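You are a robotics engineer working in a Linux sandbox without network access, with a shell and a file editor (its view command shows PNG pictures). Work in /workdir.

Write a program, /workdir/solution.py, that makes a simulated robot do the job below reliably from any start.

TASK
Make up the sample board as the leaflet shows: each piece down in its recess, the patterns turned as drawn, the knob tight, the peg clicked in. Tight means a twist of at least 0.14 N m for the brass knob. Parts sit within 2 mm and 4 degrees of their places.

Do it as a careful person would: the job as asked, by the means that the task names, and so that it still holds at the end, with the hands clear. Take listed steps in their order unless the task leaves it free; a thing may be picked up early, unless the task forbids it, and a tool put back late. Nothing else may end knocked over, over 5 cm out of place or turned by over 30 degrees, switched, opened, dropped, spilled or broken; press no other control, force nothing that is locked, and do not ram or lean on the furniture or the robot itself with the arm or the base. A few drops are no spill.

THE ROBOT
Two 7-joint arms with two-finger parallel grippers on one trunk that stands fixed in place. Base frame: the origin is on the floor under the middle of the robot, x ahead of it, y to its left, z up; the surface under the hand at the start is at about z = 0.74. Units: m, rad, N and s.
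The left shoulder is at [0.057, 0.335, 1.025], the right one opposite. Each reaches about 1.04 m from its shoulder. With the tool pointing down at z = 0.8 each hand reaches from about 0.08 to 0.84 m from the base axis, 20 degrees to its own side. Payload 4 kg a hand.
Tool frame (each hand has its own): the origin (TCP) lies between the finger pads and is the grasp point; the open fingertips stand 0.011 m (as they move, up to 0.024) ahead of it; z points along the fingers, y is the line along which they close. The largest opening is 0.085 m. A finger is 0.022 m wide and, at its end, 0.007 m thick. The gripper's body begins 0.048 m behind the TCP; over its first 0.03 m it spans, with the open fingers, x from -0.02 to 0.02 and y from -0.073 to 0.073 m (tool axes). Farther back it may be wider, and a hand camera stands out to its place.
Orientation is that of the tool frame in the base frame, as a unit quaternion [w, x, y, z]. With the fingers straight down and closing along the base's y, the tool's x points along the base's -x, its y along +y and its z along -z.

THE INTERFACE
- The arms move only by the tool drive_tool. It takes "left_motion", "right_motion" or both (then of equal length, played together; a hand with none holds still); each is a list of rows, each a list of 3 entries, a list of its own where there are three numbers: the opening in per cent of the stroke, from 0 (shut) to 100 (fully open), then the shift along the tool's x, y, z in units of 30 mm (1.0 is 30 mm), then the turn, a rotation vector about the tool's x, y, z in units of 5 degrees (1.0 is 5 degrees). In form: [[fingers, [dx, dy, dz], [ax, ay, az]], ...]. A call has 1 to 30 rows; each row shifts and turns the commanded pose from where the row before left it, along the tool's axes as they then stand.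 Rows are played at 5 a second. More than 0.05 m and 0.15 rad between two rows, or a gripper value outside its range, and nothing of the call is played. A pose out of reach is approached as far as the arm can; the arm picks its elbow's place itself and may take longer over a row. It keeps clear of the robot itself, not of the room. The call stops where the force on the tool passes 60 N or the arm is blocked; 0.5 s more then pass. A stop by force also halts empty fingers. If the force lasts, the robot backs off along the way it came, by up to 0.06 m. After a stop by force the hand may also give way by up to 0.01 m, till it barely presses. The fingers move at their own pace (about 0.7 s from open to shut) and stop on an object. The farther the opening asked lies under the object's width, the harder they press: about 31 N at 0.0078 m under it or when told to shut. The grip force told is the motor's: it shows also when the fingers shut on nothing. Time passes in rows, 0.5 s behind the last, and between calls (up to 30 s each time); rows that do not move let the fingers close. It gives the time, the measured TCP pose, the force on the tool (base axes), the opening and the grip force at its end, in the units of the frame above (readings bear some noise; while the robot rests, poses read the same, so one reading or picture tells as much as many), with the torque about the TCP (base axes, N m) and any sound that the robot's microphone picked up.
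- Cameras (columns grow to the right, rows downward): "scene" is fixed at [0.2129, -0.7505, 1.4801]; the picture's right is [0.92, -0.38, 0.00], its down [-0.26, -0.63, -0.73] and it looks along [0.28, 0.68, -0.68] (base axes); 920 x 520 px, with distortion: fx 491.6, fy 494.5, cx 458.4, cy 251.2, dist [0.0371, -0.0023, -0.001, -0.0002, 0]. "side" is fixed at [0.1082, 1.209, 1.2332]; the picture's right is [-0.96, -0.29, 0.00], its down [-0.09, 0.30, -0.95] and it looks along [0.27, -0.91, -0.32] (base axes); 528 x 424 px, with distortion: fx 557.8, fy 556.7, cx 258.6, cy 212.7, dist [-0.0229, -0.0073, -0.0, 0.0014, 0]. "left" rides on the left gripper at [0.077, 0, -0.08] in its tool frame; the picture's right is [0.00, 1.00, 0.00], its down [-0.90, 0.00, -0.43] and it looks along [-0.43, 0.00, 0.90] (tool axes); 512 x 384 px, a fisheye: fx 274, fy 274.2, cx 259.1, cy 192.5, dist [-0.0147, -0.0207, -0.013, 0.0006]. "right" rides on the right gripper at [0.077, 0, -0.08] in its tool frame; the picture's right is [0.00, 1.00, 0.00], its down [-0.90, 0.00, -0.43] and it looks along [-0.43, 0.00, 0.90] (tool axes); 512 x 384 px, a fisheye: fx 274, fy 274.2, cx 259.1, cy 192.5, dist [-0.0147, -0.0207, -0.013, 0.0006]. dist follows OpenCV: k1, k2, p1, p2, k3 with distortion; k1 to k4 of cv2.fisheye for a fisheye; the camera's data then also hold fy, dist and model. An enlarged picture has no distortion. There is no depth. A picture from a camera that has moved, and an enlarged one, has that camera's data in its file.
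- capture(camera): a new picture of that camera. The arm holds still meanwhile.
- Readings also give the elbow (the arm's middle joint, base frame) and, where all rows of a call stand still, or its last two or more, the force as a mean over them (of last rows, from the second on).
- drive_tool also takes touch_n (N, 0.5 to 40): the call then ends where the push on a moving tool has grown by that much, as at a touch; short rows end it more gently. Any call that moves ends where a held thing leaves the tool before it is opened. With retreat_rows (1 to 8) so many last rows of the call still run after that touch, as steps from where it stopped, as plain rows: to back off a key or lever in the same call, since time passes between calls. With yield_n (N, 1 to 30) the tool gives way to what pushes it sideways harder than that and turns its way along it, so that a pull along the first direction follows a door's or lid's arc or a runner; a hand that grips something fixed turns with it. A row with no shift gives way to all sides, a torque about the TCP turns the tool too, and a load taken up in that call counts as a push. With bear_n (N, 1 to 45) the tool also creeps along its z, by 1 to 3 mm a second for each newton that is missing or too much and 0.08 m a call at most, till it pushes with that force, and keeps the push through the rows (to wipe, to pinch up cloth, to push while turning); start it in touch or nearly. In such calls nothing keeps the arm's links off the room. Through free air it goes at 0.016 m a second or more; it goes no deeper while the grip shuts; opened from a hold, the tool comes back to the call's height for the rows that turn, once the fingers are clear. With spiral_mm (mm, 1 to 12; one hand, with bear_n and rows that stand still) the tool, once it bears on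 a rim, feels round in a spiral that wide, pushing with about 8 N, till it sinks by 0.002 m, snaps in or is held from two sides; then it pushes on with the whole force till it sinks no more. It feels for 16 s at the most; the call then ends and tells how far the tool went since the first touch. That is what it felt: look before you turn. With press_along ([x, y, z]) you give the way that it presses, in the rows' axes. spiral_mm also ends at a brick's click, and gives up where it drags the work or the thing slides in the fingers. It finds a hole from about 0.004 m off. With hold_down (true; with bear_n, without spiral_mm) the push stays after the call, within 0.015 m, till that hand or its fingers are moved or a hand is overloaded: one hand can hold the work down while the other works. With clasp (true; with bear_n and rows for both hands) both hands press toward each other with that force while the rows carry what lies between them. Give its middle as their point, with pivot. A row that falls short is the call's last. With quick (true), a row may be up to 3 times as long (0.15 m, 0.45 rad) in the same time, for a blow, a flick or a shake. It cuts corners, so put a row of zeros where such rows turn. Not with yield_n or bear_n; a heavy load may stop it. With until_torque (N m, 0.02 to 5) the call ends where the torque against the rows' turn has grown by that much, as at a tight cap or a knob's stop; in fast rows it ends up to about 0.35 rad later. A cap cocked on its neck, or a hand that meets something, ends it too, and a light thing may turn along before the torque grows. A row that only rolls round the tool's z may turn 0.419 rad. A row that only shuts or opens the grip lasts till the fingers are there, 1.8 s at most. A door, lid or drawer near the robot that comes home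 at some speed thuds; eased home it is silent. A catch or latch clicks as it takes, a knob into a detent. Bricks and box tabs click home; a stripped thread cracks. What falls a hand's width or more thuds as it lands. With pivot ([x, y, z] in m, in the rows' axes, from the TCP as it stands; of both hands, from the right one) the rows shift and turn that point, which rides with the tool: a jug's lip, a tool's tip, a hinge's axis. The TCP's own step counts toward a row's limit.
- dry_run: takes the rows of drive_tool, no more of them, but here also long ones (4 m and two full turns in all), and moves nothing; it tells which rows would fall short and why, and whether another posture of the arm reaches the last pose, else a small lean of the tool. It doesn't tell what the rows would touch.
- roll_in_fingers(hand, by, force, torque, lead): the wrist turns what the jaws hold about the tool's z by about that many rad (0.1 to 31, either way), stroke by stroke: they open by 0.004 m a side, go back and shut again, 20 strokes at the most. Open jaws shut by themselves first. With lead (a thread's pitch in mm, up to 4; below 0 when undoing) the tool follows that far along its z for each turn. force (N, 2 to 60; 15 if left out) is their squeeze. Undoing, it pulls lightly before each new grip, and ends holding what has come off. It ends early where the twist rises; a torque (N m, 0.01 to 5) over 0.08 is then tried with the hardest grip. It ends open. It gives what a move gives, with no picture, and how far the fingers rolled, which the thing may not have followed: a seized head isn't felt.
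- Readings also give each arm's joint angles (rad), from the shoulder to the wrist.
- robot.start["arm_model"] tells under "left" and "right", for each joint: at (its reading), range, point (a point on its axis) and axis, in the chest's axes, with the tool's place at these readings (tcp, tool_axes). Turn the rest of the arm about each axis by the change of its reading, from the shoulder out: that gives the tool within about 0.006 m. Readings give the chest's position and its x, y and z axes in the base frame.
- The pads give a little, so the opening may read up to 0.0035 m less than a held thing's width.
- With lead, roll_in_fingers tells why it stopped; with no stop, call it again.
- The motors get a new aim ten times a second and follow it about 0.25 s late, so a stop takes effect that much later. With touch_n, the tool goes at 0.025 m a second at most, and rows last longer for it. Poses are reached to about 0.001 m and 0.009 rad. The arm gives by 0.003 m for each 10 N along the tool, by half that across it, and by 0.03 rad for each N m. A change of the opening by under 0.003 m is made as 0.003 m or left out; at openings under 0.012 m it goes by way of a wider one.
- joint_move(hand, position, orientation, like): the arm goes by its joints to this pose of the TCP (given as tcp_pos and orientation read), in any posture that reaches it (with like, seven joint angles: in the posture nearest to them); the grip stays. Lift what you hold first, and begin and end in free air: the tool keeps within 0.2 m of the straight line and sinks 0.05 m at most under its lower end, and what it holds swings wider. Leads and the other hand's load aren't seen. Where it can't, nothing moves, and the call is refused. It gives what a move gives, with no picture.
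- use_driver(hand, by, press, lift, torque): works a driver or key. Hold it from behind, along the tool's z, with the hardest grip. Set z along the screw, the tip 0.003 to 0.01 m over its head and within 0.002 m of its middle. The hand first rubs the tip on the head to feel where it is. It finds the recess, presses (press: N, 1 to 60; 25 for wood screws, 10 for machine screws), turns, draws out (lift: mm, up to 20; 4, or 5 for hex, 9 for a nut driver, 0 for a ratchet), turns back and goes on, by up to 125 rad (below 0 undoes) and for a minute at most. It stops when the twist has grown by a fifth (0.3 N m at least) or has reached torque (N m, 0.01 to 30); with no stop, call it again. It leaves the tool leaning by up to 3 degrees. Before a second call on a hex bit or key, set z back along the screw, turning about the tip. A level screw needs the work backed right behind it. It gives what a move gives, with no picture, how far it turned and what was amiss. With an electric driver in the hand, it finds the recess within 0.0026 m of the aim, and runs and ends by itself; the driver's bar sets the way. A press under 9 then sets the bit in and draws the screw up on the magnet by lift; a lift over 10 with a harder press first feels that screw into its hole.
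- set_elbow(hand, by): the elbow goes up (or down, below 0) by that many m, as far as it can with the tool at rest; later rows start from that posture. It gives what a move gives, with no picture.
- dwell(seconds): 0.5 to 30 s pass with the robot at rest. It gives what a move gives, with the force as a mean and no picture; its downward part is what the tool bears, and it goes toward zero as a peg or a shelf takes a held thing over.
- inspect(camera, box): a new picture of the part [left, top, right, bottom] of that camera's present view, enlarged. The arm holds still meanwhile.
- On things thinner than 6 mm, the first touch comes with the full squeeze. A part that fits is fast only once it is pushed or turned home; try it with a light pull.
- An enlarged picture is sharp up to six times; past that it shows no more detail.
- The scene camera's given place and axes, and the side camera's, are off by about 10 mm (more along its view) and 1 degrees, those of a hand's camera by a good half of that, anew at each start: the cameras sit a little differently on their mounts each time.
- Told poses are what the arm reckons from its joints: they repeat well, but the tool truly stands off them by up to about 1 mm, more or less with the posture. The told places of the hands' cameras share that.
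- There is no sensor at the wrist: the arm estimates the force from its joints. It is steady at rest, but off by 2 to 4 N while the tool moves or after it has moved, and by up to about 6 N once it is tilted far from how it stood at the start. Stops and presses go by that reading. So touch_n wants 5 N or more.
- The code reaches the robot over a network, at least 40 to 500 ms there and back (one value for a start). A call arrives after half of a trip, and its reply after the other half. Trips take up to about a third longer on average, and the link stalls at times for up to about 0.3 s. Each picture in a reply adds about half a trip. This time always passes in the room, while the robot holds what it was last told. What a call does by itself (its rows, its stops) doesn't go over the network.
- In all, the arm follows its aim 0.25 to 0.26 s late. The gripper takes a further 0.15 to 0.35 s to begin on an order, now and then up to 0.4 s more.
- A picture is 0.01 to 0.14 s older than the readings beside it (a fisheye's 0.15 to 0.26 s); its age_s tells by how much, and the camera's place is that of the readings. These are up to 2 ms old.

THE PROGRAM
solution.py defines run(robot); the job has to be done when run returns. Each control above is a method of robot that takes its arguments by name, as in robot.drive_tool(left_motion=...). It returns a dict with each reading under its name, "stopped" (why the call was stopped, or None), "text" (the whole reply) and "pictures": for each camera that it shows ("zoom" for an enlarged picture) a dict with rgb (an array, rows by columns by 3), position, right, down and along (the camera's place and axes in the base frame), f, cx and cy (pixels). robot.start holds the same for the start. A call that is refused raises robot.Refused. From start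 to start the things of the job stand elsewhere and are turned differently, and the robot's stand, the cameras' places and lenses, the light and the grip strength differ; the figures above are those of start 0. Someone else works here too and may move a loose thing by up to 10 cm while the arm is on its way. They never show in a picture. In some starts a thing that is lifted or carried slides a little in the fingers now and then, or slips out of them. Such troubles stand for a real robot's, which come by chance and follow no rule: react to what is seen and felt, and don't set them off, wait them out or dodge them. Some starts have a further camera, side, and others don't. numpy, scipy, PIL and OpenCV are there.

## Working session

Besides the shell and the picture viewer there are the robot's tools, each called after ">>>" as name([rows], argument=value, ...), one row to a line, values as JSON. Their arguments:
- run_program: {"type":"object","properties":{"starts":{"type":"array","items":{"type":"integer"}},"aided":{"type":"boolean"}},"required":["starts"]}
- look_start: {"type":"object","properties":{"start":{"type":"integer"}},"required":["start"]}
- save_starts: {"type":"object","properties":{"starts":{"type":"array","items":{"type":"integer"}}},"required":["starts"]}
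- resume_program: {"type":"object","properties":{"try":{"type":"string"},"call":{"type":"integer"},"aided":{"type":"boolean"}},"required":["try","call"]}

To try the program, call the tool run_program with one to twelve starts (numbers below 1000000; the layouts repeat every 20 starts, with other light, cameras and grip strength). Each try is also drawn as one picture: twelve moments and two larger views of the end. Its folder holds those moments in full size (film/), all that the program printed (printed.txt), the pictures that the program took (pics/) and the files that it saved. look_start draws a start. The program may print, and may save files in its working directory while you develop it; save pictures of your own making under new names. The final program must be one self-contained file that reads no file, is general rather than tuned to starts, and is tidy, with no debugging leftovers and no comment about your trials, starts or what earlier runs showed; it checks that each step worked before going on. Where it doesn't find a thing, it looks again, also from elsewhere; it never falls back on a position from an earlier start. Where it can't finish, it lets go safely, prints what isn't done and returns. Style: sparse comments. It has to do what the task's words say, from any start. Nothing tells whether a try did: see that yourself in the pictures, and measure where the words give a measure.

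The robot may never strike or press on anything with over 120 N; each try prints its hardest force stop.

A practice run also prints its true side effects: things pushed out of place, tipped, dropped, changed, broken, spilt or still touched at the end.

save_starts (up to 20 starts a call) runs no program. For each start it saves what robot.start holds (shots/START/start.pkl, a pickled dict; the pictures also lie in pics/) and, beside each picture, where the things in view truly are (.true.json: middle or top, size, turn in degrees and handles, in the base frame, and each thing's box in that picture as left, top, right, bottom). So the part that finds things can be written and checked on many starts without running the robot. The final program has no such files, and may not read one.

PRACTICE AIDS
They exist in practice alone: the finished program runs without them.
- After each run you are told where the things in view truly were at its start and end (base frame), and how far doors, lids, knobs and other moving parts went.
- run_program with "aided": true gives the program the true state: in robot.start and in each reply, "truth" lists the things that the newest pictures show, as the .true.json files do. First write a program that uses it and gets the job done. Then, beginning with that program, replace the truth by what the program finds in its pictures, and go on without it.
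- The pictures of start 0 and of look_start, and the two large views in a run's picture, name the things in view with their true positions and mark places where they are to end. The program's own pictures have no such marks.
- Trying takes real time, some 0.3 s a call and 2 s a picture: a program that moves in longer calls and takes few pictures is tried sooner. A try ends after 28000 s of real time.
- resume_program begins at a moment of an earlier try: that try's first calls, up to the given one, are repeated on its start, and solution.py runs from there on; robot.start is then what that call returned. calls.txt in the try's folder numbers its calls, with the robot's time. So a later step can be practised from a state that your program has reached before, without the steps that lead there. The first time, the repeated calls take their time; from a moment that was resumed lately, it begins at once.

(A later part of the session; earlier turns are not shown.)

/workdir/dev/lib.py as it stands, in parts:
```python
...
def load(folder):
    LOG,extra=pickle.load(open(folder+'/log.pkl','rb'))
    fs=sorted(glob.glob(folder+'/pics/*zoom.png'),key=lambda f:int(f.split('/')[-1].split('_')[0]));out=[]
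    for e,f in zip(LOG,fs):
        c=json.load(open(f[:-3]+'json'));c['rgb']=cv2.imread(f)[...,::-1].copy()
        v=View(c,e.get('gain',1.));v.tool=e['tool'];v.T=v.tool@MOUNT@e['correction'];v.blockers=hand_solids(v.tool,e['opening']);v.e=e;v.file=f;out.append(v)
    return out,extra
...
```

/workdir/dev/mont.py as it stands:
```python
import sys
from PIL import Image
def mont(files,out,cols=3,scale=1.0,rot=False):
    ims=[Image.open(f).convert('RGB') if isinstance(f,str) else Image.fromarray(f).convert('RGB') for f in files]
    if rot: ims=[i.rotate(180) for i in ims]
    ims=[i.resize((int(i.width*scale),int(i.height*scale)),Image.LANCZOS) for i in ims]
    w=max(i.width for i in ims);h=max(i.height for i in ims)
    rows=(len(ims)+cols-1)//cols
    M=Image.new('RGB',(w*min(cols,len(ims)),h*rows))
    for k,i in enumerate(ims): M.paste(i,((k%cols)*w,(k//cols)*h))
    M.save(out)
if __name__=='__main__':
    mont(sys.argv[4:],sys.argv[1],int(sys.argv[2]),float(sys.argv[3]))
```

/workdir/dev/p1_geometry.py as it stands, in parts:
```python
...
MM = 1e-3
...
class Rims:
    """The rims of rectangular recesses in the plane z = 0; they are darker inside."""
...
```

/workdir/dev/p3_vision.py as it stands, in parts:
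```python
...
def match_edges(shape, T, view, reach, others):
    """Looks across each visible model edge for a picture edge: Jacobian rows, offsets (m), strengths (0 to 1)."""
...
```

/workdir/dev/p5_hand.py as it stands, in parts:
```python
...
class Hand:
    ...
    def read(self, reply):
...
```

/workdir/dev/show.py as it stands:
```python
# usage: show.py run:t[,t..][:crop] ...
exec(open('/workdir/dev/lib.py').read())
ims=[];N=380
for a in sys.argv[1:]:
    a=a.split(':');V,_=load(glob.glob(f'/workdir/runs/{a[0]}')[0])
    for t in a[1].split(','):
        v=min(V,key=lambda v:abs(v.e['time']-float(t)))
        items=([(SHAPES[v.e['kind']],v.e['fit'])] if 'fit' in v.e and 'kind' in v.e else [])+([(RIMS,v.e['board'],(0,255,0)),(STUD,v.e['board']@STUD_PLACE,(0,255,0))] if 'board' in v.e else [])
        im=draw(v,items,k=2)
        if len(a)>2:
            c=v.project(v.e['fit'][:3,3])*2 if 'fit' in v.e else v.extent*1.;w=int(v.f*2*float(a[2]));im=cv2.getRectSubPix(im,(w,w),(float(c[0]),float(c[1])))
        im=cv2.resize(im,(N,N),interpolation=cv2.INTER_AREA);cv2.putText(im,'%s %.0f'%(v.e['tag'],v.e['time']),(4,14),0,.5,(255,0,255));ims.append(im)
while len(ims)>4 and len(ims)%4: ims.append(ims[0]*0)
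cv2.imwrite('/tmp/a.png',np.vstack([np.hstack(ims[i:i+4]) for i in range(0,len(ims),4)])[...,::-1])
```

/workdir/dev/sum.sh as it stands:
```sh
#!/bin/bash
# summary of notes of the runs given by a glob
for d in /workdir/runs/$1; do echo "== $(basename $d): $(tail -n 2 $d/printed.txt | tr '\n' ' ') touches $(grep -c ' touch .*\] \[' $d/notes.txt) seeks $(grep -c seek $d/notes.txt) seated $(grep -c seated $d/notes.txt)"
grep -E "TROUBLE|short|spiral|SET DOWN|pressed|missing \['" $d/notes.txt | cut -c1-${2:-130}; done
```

```bash
cd /workdir/dev; for s in 33 23 28 36 39; do echo == $s; grep seek ../runs/012_start$s/notes.txt | head -12 | cut -c1-60 | paste - - - ; done; export OMP_NUM_THREADS=1 OPENBLAS_NUM_THREADS=1; grep -B12 -A12 "not a number" ../runs/012_start31/notes.txt | grep -v found | cut -c1-220
```

```text
== 33
    5 seek 0.89 [-14.3  43.9  -1.5]	  257 seek 0.67 [-0.5 -0.9  0.8]	  445 seek 0.57 [-0.9 -0.5 -0.5]
  589 seek 0.29 [-0.5 -2.1 -4.2]	  592 seek 0.44 [-1.6  0.2  1. ]	  596 seek 0.33 [-4.2  1.8  3.4]
  599 seek 0.36 [-1.8 -0.8  0.7]	  720 seek 0.40 [ 2.1 -2.9  1.6]	  728 seek 0.39 [ 0.7 -0.8 -3. ]
  736 seek 0.37 [ 2.1 -4.9 -6.6]	  740 seek 0.43 [3.  2.7 6.2]	  742 seek 0.46 [2.3 2.7 6.4]
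== 23
    5 seek 0.83 [ 71.1 -57.7  -0.5]	  158 seek 0.75 [-0.  -0.5  1.1]	  468 seek 0.52 [-0.8  0.5  1.1]
  471 seek 0.58 [-0.7  0.2  0.4]	  719 seek 0.47 [-2.8  2.4  6.5]	  728 seek 0.36 [-0.2 -0.  -2.7]
  731 seek 0.35 [-3.1  2.6  2.2]	  735 seek 0.35 [-0.3 -4.  -9.5]	  737 seek 0.36 [-0.9 -2.3 -4.1]
  740 seek 0.41 [-0.8 -0.5 -0.9]	  744 seek 0.41 [-2.9  2.5  2.5]	  747 seek 0.36 [-1.3 -3.8 -7.3]
== 28
    4 seek 0.88 [-71.7  -9.3   1.8]	  186 seek 0.72 [-1.2  0.7 -0.1]	  339 seek 0.64 [0.  0.2 0.7]
  544 seek 0.50 [3.6 4.5 6.3]	  547 seek 0.43 [-2.   0.7 -0.7]	  554 seek 0.50 [-1.4  4.   5.8]
  557 seek 0.55 [ 2.3 -2.4  1.4]	  606 seek 0.29 [-5.3  5.1  2.7]	  613 seek 0.32 [-3.3  3.4 -0.8]
  621 seek 0.38 [-4.6  5.7  3.3]	  624 seek 0.40 [1.  6.4 7. ]	  626 seek 0.40 [-0.1  6.9  6.2]
== 36
    5 seek 0.86 [116.2  47.9   1.8]	  168 seek 0.85 [-0.8 -0.   0.4]	  467 seek 0.64 [-1.5 -2.1 -1. ]
  512 seek 0.59 [-0.7 -0.5  0.7]	  554 seek 0.59 [-1.4 -0.2  0.4]	  571 seek 0.60 [-1.3 -0.3  0. ]
  592 seek 0.59 [-1.3 -0.5 -0.1]	  607 seek 0.59 [-1.3  0.1  0.3]	  622 seek 0.59 [-1.  -0.4  0.2]
  636 seek 0.58 [-1.7 -0.3  0.3]	  652 seek 0.61 [-1.4 -0.1  0.1]	
== 39
    5 seek 0.88 [ 92.4 -11.8  -3.4]	  368 seek 0.62 [-0.3 -0.3  0.6]	  624 seek 0.42 [-1.1  4.6  5.8]
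  627 seek 0.50 [ 0.9  0.7 -0.6]	  636 seek 0.41 [-1.5  3.2  4. ]	  640 seek 0.44 [-1.2  2.4  2.2]
  642 seek 0.42 [-2.4  3.3  3.6]	  651 seek 0.43 [ 1.5  0.3 -2.5]	  659 seek 0.45 [-1.7  3.6  3.5]
  663 seek 0.46 [-1.5  2.3  2.1]	  665 seek 0.50 [-2.8  3.6  5.4]	  674 seek 0.40 [0.3 1.4 1.7]
   72   leads knob [(array([ 530.5, -396.6,  763. ]), 1, 0.45), (array([761.4, 304.2, 756.5]), 54, 0.2), (array([761.1, 304.3, 756.5]), 54, 0.16), (array([761.4, 304.2, 756.5]), 54, 0.12), (array([ 376.8, -178.9,  758. ]
  100   locate knob 0.87 [ 531.7 -396.6  764.3] 0.12 [1.2 0.  1.3]
  100   leads peg [(array([757. , 299.5, 750.8]), 83, 0.47), (array([463.3, -33.5, 773.7]), 26, 0.26), (array([527.9, -42.4, 768.4]), 120, 0.2), (array([358.3,  84.4, 753.1]), 90, 0.13), (array([519. ,   7.3, 782.1]), 79
  116   locate peg 0.71 [757.9 300.2 750.9] 82.16 [0.9 0.7 0.1]
  116 missing []
  116 PICK left trim [691.9 252.2 755.7] lean 0 1.00
  120  refind 0.90 [ 1.9  0.8 -1.2] 1.60 0.26
  124  grip False 12.00 [-0.7 -0.9  2.6] [0.  0.5 0.6] 0.00
  128  held 0.88 [ 0.1  0.1 -0.6] [ 0.1 -0.7  0.5]
  128  board 0.94 [-0.2  0.9 -0.3] [ 0.8 -0.8  0.5]
  132  touch [ 0.2 -0.4  0.1] [-0.2  0.1  0.2] [1.  1.1 1.3]
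  135 TROUBLE -3 is not a number from 0 to 384
  139 seek 0.74 [-0.3  1.9  0. ]
  148 missing []
  148 TROUBLE the trim cannot be taken hold of
  155 seek 0.76 [-0.9  0.6 -0. ]
  164 missing []
  164 TROUBLE the trim cannot be taken hold of
  169 seek 0.74 [-2.1  2.1  0.1]
  178 missing []
  178 TROUBLE the trim cannot be taken hold of
```

```bash
cd /workdir/dev; export OMP_NUM_THREADS=1 OPENBLAS_NUM_THREADS=1; ./sum.sh '012_*' 110 | grep -v "board was not" ; awk '$1>=467 && $1<=500' ../runs/012_start36/notes.txt | head -16;  grep -B8 "not down" ../runs/012_start23/notes.txt; python3 show.py 012_start33:589,592 012_start28:557,568 012_start36:471,474,480,484
```

```text
== 012_start23: Not done: marble, wood, knob, peg. sim 764 cpu 70  touches 18 seeks 16 seated 37
  156 TROUBLE the trim is not down in its place
  291 TROUBLE the white slipped out of the fingers
  354  spiral [-0.4 -0.2  0.5] [-0.4 -0.6 -2.2] [-0.9  1.5  1.7]
  370 TROUBLE the white has slid too far in the fingers
  370 SET DOWN white [ 534.1 -450.8  754.8] 0.00
  417  spiral [0.8 0.8 3.5] [-1.   0.5  0.1] [-11.   -1.3   5.8]
  418   short right [ 4.1 -1.6 -1.6] [ 0.   0.2 -0.3] None [-0.1  1.1 -1.1  1.5  0.9  1.1  0.5] [ 54.7  85.5 1
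  440  spiral [ 0.  -0.8  0.2] [1.1 0.2 1.5] [-2.1 -0.8  6.4]
  634  spiral [ 0.2 -1.5 -0.1] [1.2 0.1 1.8] [-8.2  1.1  3.7]
  658  spiral [-0.2  1.8  0.1] [-0.1 -0.4 -0.3] [-0.1  1.6  2. ]
  690  spiral [-0.7 -2.9 -0.1] [ 1.  -0.2 -0.2] [ 0.6  1.2 -0.4]
== 012_start28: Not done: white, cream, yellow, patterned, patterned, patterned, patterned, marble, wood, knob, peg. sim 1929 cpu 246  touches 16 seeks 263 seated 50
  183 TROUBLE the white slipped out of the fingers
  267  spiral [-0.8 -1.9 -0.4] [ 0.6 -0.4  0.4] [ 1.6 -1.1  1.5]
  315  spiral [ 0.4  2.1 -0.8] [-0.7  0.5  0.4] [0.1 1.2 1.1]
  398 TROUBLE the orange slipped out of the fingers
  476 TROUBLE the patterned slipped out of the fingers
== 012_start31: Not done: trim, cream, yellow, orange, patterned, patterned, patterned, patterned, marble, wood, knob, peg. sim 484 cpu 78  touches 9 seeks 9 seated 9
  135 TROUBLE -3 is not a number from 0 to 384
  148 TROUBLE the trim cannot be taken hold of
  164 TROUBLE the trim cannot be taken hold of
  178 TROUBLE the trim cannot be taken hold of
  192 TROUBLE the trim cannot be taken hold of
  206 TROUBLE the trim cannot be taken hold of
  220 TROUBLE the trim cannot be taken hold of
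  235 TROUBLE the trim cannot be taken hold of
  285 TROUBLE the white has slid too far in the fingers
  285 SET DOWN white [497.1 335.1 755.5] 0.00
  307 TROUBLE the white has slid too far in the fingers
  307 SET DOWN white [497.1 335.1 755.5] 0.00
  354  spiral [ 0.4  1.  -0.8] [-0.2 -0.5  0. ] [0.  1.6 0.2]
  477  spiral [-0.6 -0.1  1.9] [ 1.5 -0.3 -0.6] [-2.9  1.7  5.5]
  484   short left [-6.5 -1.6 -3.7] [ 0.2  0.5 -0.7] None [ 0.3  0.3  1.2  1.8 -0.3  1.2  1.8] [  45.8  114.3 
== 012_start33: Not done: marble, wood, knob, peg. sim 789 cpu 70  touches 17 seeks 19 seated 27
  180 TROUBLE the white has slid too far in the fingers
  180 SET DOWN white [ 451.2 -199.2  755.2] 0.00
  184 TROUBLE the white slipped out of the fingers
  254 TROUBLE the white slipped out of the fingers
  324  spiral [ 0.1 -1.5  0. ] [ 1.6 -0.5  0.7] [-2.5  0.3  7.3]
  332   short right [ 5.6 -0.1  2.3] [-0.3  0.3 -0.4] None [-0.7  0.2 -0.1  1.8  0.   1.2  0.4] [ 47.  116.8  
  414  spiral [-2.1 -1.9  3.8] [ 0.1 -1.6  1.2] [ 3.4 -0.5  3.8]
  415   short right [-3.   0.3 -2.9] [0.5 0.1 0.5] None [ 0.6  0.9 -0.6  1.4  0.4  0.9  0.3] [56.2 85.4 66.5 1
  438  spiral [ 0.2 -1.7 -0.5] [ 1.3 -0.4  0.4] [0.1 5.9 2.6]
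  557 TROUBLE the patterned slipped out of the fingers
  599 SET DOWN patterned [ 531.1 -195.7  755.2] 0.00
  624 TROUBLE the patterned slipped out of the fingers
  714  spiral [-0.5  2.4 -0.1] [-0.8 -0.2 -0.9] [ 1.8 -1.9 -0.3]
== 012_start36: Not done: trim, cream, yellow, orange, patterned, patterned, patterned, patterned, marble, wood, knob, peg. sim 667 cpu 93  touches 11 seeks 11 seated 27
  165 TROUBLE the white slipped out of the fingers
  192 TROUBLE the fingers did not get hold of the white
  263  spiral [-0.1 -0.4  3.1] [ 0.9 -1.  -1.6] [6.  2.  3.4]
  274  spiral [-0.7  1.6 -0.7] [-0.8 -0.2 -0.3] [ 0.6 -1.2 -1.5]
  345  spiral [-0.6 -2.7 -0.8] [1.8 0.4 0.2] [-1.2 -1.8  4. ]
  354   short right [-4.  -1.9 -2.2] [-0.1  0.1  1. ] None [ 0.4  1.2  1.1  0.8 -1.   1.5 -1.4] [  68.3  129. 
  410 TROUBLE the white has slid too far in the fingers
  410 SET DOWN white [624.7 444.4 755.3] 0.00
  551 TROUBLE the trim is not down in its place
  564 TROUBLE the trim cannot be taken hold of
  587 TROUBLE the trim needs another hold
  587 TROUBLE the trim cannot be taken hold of
  601 TROUBLE the trim cannot be taken hold of
  616 TROUBLE the trim cannot be taken hold of
  631 TROUBLE the trim cannot be taken hold of
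  646 TROUBLE the trim cannot be taken hold of
== 012_start39: Not done: marble, wood, knob, peg. sim 692 cpu 57  touches 16 seeks 14 seated 31
  265  spiral [-0.4 -1.7 -1. ] [ 0.5  0.2 -0.6] [1.9 5.5 4.7]
  314  spiral [-0.8 -0.3 -0.1] [ 0.1 -0.8 -0.1] [-0.5  0.5  1.9]
  494  spiral [-0.8  1.8 -0. ] [-0.7  0.3  0.1] [2.2 0.  0.4]
  541  spiral [-0.7  0.9 -0.2] [-1.1 -0.6  0.5] [0.6 0.9 3.7]
  564  spiral [ 0.4 -1.2  0.7] [ 0.2 -0.2  0.1] [-1.3 -1.2  1.3]
  585 TROUBLE the patterned slipped out of the fingers
  467 seek 0.64 [-1.5 -2.1 -1. ]
  475  board 0.67 [-1.5 -2.1 -0.6] [-1.5  0.4  3.4]
  475  board 0.78 [-1.1 -1.3 -1.4] [-1.6  0.8  4.5]
  475  board 0.75 [-2.2 -0.6 -0.6] [-0.2  2.9  2.6]
  475  seated 0.86 [ 1.2  2.1 -4.5] -3.45 0.65 True
  483  board 0.81 [-1.7 -1.2  0.2] [0.3 1.4 4.4]
  483  board 0.85 [-0.3 -1.7 -0.9] [-1.9 -0.4  5.5]
  483  seated 0.86 [ 1.2  2.2 -3.6] -3.33 1.37 True
  483  board 0.62 [-1.5 -2.1 -0.6] [-1.6  0.3  3.4]
  483  board 0.73 [-1.1 -1.3 -1.4] [-1.6  0.8  4.5]
  483  board 0.70 [-2.2 -0.6 -0.6] [-0.2  3.   2.6]
  483  seated 0.90 [ 0.3 -0.5 -0.3] 0.61 1.55 True
  483  board 0.62 [-1.5 -2.1 -0.6] [-1.6  0.3  3.4]
  483  board 0.73 [-1.1 -1.3 -1.4] [-1.6  0.8  4.5]
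  483  board 0.69 [-2.2 -0.6 -0.6] [-0.2  3.   2.6]
  483  seated 0.78 [-0.1  1.2  1.2] 5.82 11.41 True
  142  held 0.94 [-0.4  0.7  1.5] [ 0.   2.1 -0.1]
  142  board 0.95 [ 1.3 -0.4  0.6] [-1.3 -0.  -0. ]
  146  touch [-0.7 -0.6 -0.7] [0.  0.1 0. ] [ 1.2 -0.4 -1.9]
  149  board 0.83 [ 1.2 -0.6  0.6] [-1.3  0.1 -0.7]
  149  seated 0.92 [-0.6  1.1 -3.2] -1.47 0.93 True
  156  board 0.89 [ 0.8 -0.6  0.6] [-0.6 -0.  -1.7]
  156  board 0.89 [ 0.8 -0.3  0.6] [ 1.3 -0.5 -4.2]
  156  seated 0.93 [ -3.1  -0.  -10.5] -8.34 9.84 True
  156 TROUBLE the trim is not down in its place
```

View /tmp/a.png

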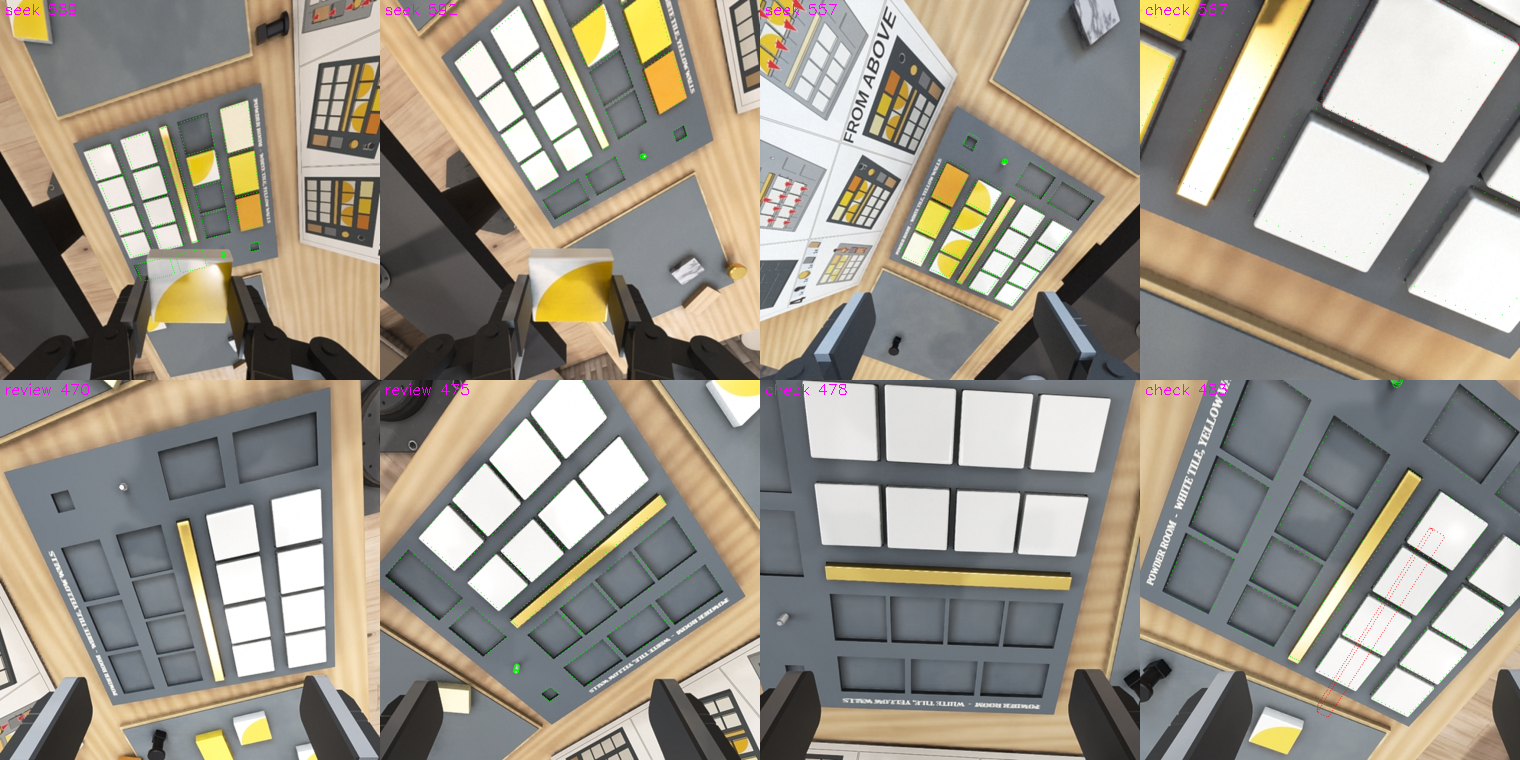

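```bash
cd /workdir/runs; grep -h -B3 "slipped out" 012_*/notes.txt | cut -c1-100 | grep -v refind; echo; grep -h -B5 "slid too far" 012_*/notes.txt | cut -c1-100 | grep -v board; grep -h -v TOUCH 012_start23/texts.txt | cut -c1-330 | head -8; grep -h -o "heard: .*" 012_*/texts.txt | sort | uniq -c
```

```text
  280 PICK right white [ 484.2 -522.5  751.4] lean 0 0.00
  289  grip False 44.80 [-2.3  1.8  1.2] [-0.7  0.1  0. ] 0.00
  291 TROUBLE the white slipped out of the fingers
--
  172 PICK right white [291.6 180.9 756.2] lean 0 0.00
  181  grip False 44.90 [ 0.4 -1.9  1.5] [-1.4 -0.5  0.1] 0.00
  183 TROUBLE the white slipped out of the fingers
--
  387 PICK left orange [433.  429.  755.8] lean 0 0.00
  397  grip False 40.00 [1.1 0.8 0.5] [ 0.4 -0.4 -0.2] 0.00
  398 TROUBLE the orange slipped out of the fingers
--
  463 PICK right patterned [318.1 301.3 755.2] lean 0 0.00
  474  grip False 45.30 [-0.3 -1.  -0.9] [-1.1  0.   0.5] 0.00
  476 TROUBLE the patterned slipped out of the fingers
--
  180  board 0.91 [-0.4  0.1  0. ] [-0.8 -0.5  0.1]
  180 TROUBLE the white has slid too far in the fingers
  180 SET DOWN white [ 451.2 -199.2  755.2] 0.00
  184 TROUBLE the white slipped out of the fingers
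--
  242 PICK right white [422.6 259.3 756.1] lean 0 0.00
  251  grip False 44.80 [-0.6  0.5  0.6] [ 0.4 -0.4 -0.3] 0.00
  254 TROUBLE the white slipped out of the fingers
--
  546 PICK left patterned [ 343.7 -200.5  756.2] lean 0 0.00
  555  grip False 45.20 [ 0.7 -1.5  1.2] [0.9 0.3 0. ] 0.00
  557 TROUBLE the patterned slipped out of the fingers
--
  614 PICK right patterned [ 531.1 -195.7  755.2] lean 0 0.00
  622  grip False 45.20 [0.  1.1 0.6] [-0.3  0.1  0.2] 0.00
  624 TROUBLE the patterned slipped out of the fingers
--
  150 PICK left white [590.4 494.4 755.2] lean 0 0.00
  162  grip False 44.60 [2.3 0.1 0.4] [-0.3  0.1  1.1] 0.00
  165 TROUBLE the white slipped out of the fingers
--
  572 PICK right patterned [ 709.5 -350.3  755.9] lean 0 0.00
  583  grip False 44.90 [0.5 0.9 1.3] [-0.9  0.9 -0.5] 0.00
  585 TROUBLE the patterned slipped out of the fingers

  357 PICK right white [ 567.2 -510.6  753.2] lean 0 0.00
  361  refind 0.84 [0.2 0.6 0.1] 17.52 15.79
  366  grip False 45.20 [-0.4  0.4 -0.6] [-0.1 -1.3 -0.8] 0.00
  370  held 0.77 [-0.1  1.2 -1.2] [-0.7 -7.1  0.2]
  370 TROUBLE the white has slid too far in the fingers
--
  273 PICK left white [471.3 128.  755.7] lean 0 0.00
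  277  refind 0.92 [ 1.4  0.3 -0.8] 0.31 0.63
  282  grip False 44.80 [-0.9  0.6  3.4] [-0.2  0.2 -0.1] 0.00
  285  held 0.79 [ 0.9 -0.  -2. ] [ 0.2 -8.9  0.1]
  285 TROUBLE the white has slid too far in the fingers
--
  295 PICK left white [497.1 335.1 755.5] lean 0 0.00
  298  refind 0.91 [ 0.8  0.3 -0.6] 0.00 0.68
  304  grip False 45.20 [-0.7 -0.5  2.6] [-0.   0.1 -0.4] 0.00
  307  held 0.80 [ 0.1 -0.1 -1.1] [-0.5 -6.3 -0.4]
  307 TROUBLE the white has slid too far in the fingers
--
  167 PICK left white [ 418.7 -197.1  756.2] lean 0 0.00
  172  refind 0.92 [ 1.1  0.8 -1.5] 0.48 0.69
  177  grip False 44.80 [ 1.8 -0.6  0.9] [-0.4  0.1 -0. ] 0.00
  180  held 0.82 [ 0.6  0.4 -2.7] [-0.4 -8.  -0.5]
  180 TROUBLE the white has slid too far in the fingers
--
  396 PICK left white [513.7 206.4 761.6] lean 0 0.00
  402  refind 0.55 [ 0.6 -0.8  0.7] 17.24 18.59
  408  grip False 44.60 [ 0.  -0.7 -2.4] [0.3 0.7 0.8] 0.00
  410  held 0.63 [ 4.8 -3.3  0.4] [12.3 13.   8.6]
  410 TROUBLE the white has slid too far in the fingers
  291 stopped in row 9 (right hand): the held thing left the tool; the commanded pose is now the measured one
  354 the right tool went since the first touch: [-0.0006, -0.0002, -0.0002]
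  417 the right tool went since the first touch: [0.0004, 0.001, -0.0005]
  440 the right tool went since the first touch: [-0.0004, -0.0005, -0.0005]
  634 the right tool went since the first touch: [0.0005, -0.0009, -0.0004]
  658 the right tool went since the first touch: [-0.0003, 0.0018, -0.005] / stopped in row 2 (right hand): it sank and bears again, or is held from two sides; the commanded pose is now the measured one
  690 the right tool went since the first touch: [-0.0017, -0.0025, -0.0044] / stopped in row 2 (right hand): it sank and bears again, or is held from two sides; the commanded pose is now the measured one
```

```bash
cd /workdir/dev; export OMP_NUM_THREADS=1 OPENBLAS_NUM_THREADS=1; sed -i 's/N=380/N=int(__import__("os").environ.get("N",380))/' show.py; python3 show.py 012_start23:370:.7 012_start31:285,307:.7 012_start33:180:.7 012_start36:402,410:.7 012_start23:652,684:.9; grep -B4 spiral ../runs/012_start23/notes.txt | cut -c1-100 | grep -v grip
```

```text
  332  held 0.76 [-0.7  0.8 -0.1] [-1.9  1.8  0.7]
  332  board 0.87 [-0.1  0.5 -0. ] [ 0.7  0.1 -0.1]
  336  touch [ 0.3 -0.1  4.3] [ 0.1 -0.   0. ] [-0.4  0.5 -0.1]
  354  spiral [-0.4 -0.2  0.5] [-0.4 -0.6 -2.2] [-0.9  1.5  1.7]
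--
  396  held 0.79 [ 0.  -0.1 -1.7] [ 0.5 -5.   0.2]
  396  board 0.76 [ 0.4 -0.4  0. ] [ 0.3  1.2 -2.1]
  399  touch [ 0.3 -0.2  4.5] [0.1 0.  0.1] [-1.3  0.4  2.8]
  417  spiral [0.8 0.8 3.5] [-1.   0.5  0.1] [-11.   -1.3   5.8]
  418   short right [ 4.1 -1.6 -1.6] [ 0.   0.2 -0.3] None [-0.1  1.1 -1.1  1.5  0.9  1.1  0.5] [ 54
  419  held 0.82 [-0.1  0.1  1.5] [-0.6  6.6 -0.3]
  419  board 0.76 [0.5 0.1 0.4] [ 0.6  1.3 -0.5]
  423  touch [0.4 0.3 4.5] [ 0.1 -0.1 -0.2] [-0.7  0.1 -0.7]
  440  spiral [ 0.  -0.8  0.2] [1.1 0.2 1.5] [-2.1 -0.8  6.4]
--
  613  held 0.90 [-0.4 -0.4 -0.3] [0.3 1.9 0.2]
  613  board 0.72 [-0.   0.8  1.1] [ 0.5  1.1 -0.9]
  617  touch [-0.2 -0.3  4.1] [ 0.  -0.1  0.2] [-2.2  0.1 -0.4]
  634  spiral [ 0.2 -1.5 -0.1] [1.2 0.1 1.8] [-8.2  1.1  3.7]
--
  651  held 0.91 [-0.3 -0.7 -0.1] [0.5 1.1 0.2]
  651  board 0.72 [ 0.5 -1.7  0.2] [-0.5  1.4 -2.3]
  654  touch [ 0.  -0.3  5.4] [ 0.1 -0.1  0.1] [-1.4 -0.8  0.7]
  658  spiral [-0.2  1.8  0.1] [-0.1 -0.4 -0.3] [-0.1  1.6  2. ]
--
  677  held 0.92 [-0.6  0.2 -0.3] [0.2 1.3 0. ]
  677  board 0.60 [-0.2  1.6  0.9] [-0.3  2.2  2.6]
  681  touch [0.3 0.2 4.8] [ 0.  -0.1 -0.1] [-0.6  0.7  1.1]
  690  spiral [-0.7 -2.9 -0.1] [ 1.  -0.2 -0.2] [ 0.6  1.2 -0.4]
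```

View /tmp/a.png

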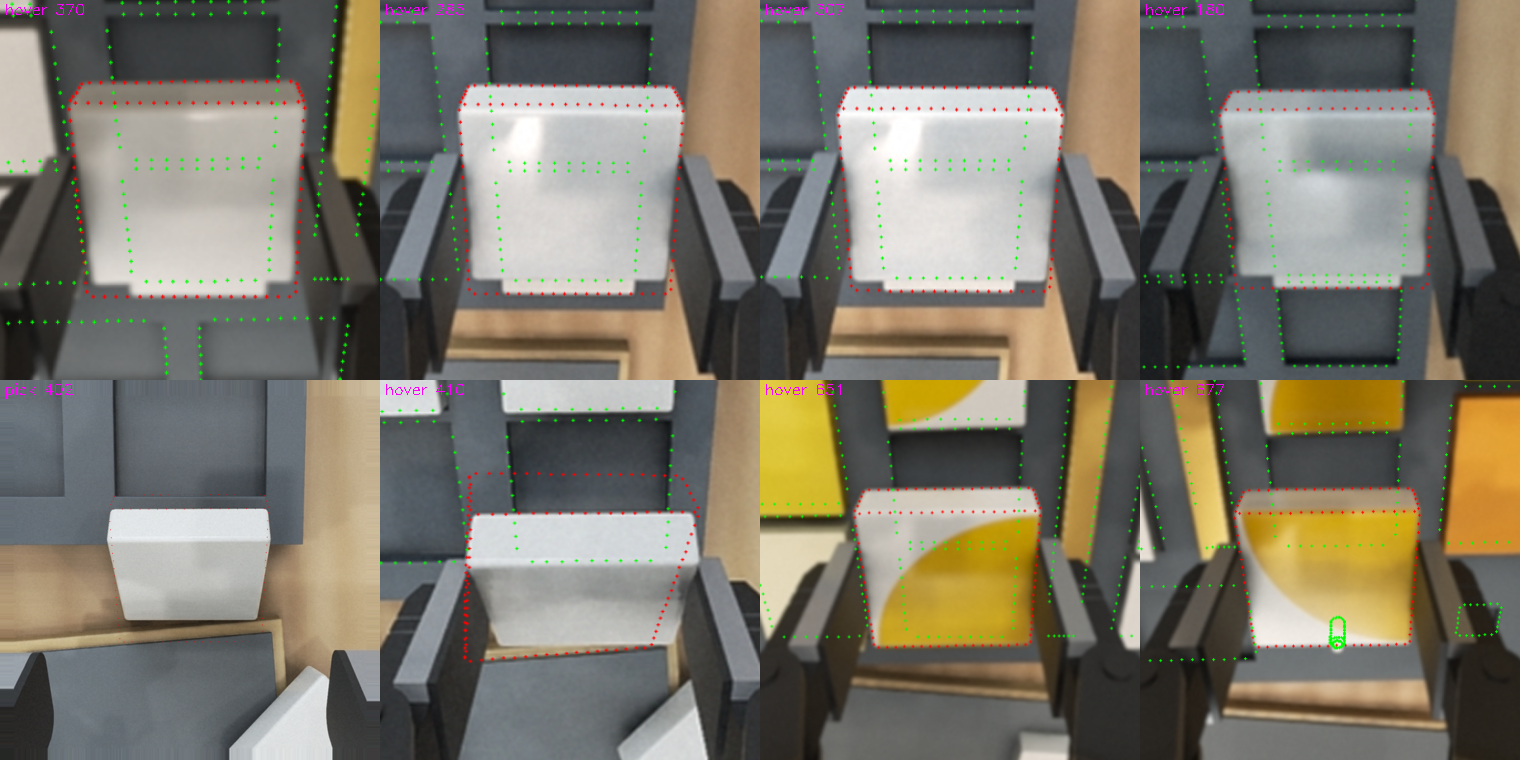

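```bash
cd /workdir/dev; export OMP_NUM_THREADS=1 OPENBLAS_NUM_THREADS=1; cat > t37.py <<'E'
exec(open('lib.py').read())
class One:
    lit_outside=True
    def __init__(s,p,t): s.p,s.t=p,t
    def edges(s,eye):
        k=((s.p-eye)*np.cross(s.t,Z)).sum(1)>0.005
        return s.p[k],s.t[k]
O=Rims([(0,0,286,290)]);res={}
for f in sorted(glob.glob('/workdir/runs/01[12]_*')):
    V,_=load(f)
    for v in V:
        if v.e['tag']=='cal' and 'board' in v.e:
            T=v.e['board']
            for i,t in enumerate((X,Y,-X,-Y)):
                k=O.tangents@t>.9
                J,off,st=match_edges(One(O.points[k],O.tangents[k]),T,v,.003,())
                if len(off)>10:
                    out=T[:3,:3]@np.cross(t,Z)
                    res.setdefault(i,[]).append((np.median(off/(J[:,:3]@out))/MM,st.mean()))
for i in sorted(res): print(i,len(res[i]),np.percentile(res[i],(10,50,90),axis=0).T.ravel())
E
python3 t37.py
```

```text
0 16 [0.14 0.22 0.29 0.96 0.99 1.  ]
1 32 [-0.01  0.06  0.16  0.87  0.97  0.99]
2 23 [0.14 0.19 0.28 0.98 0.99 0.99]
3 32 [0.25 0.35 0.52 0.7  0.86 0.99]
```

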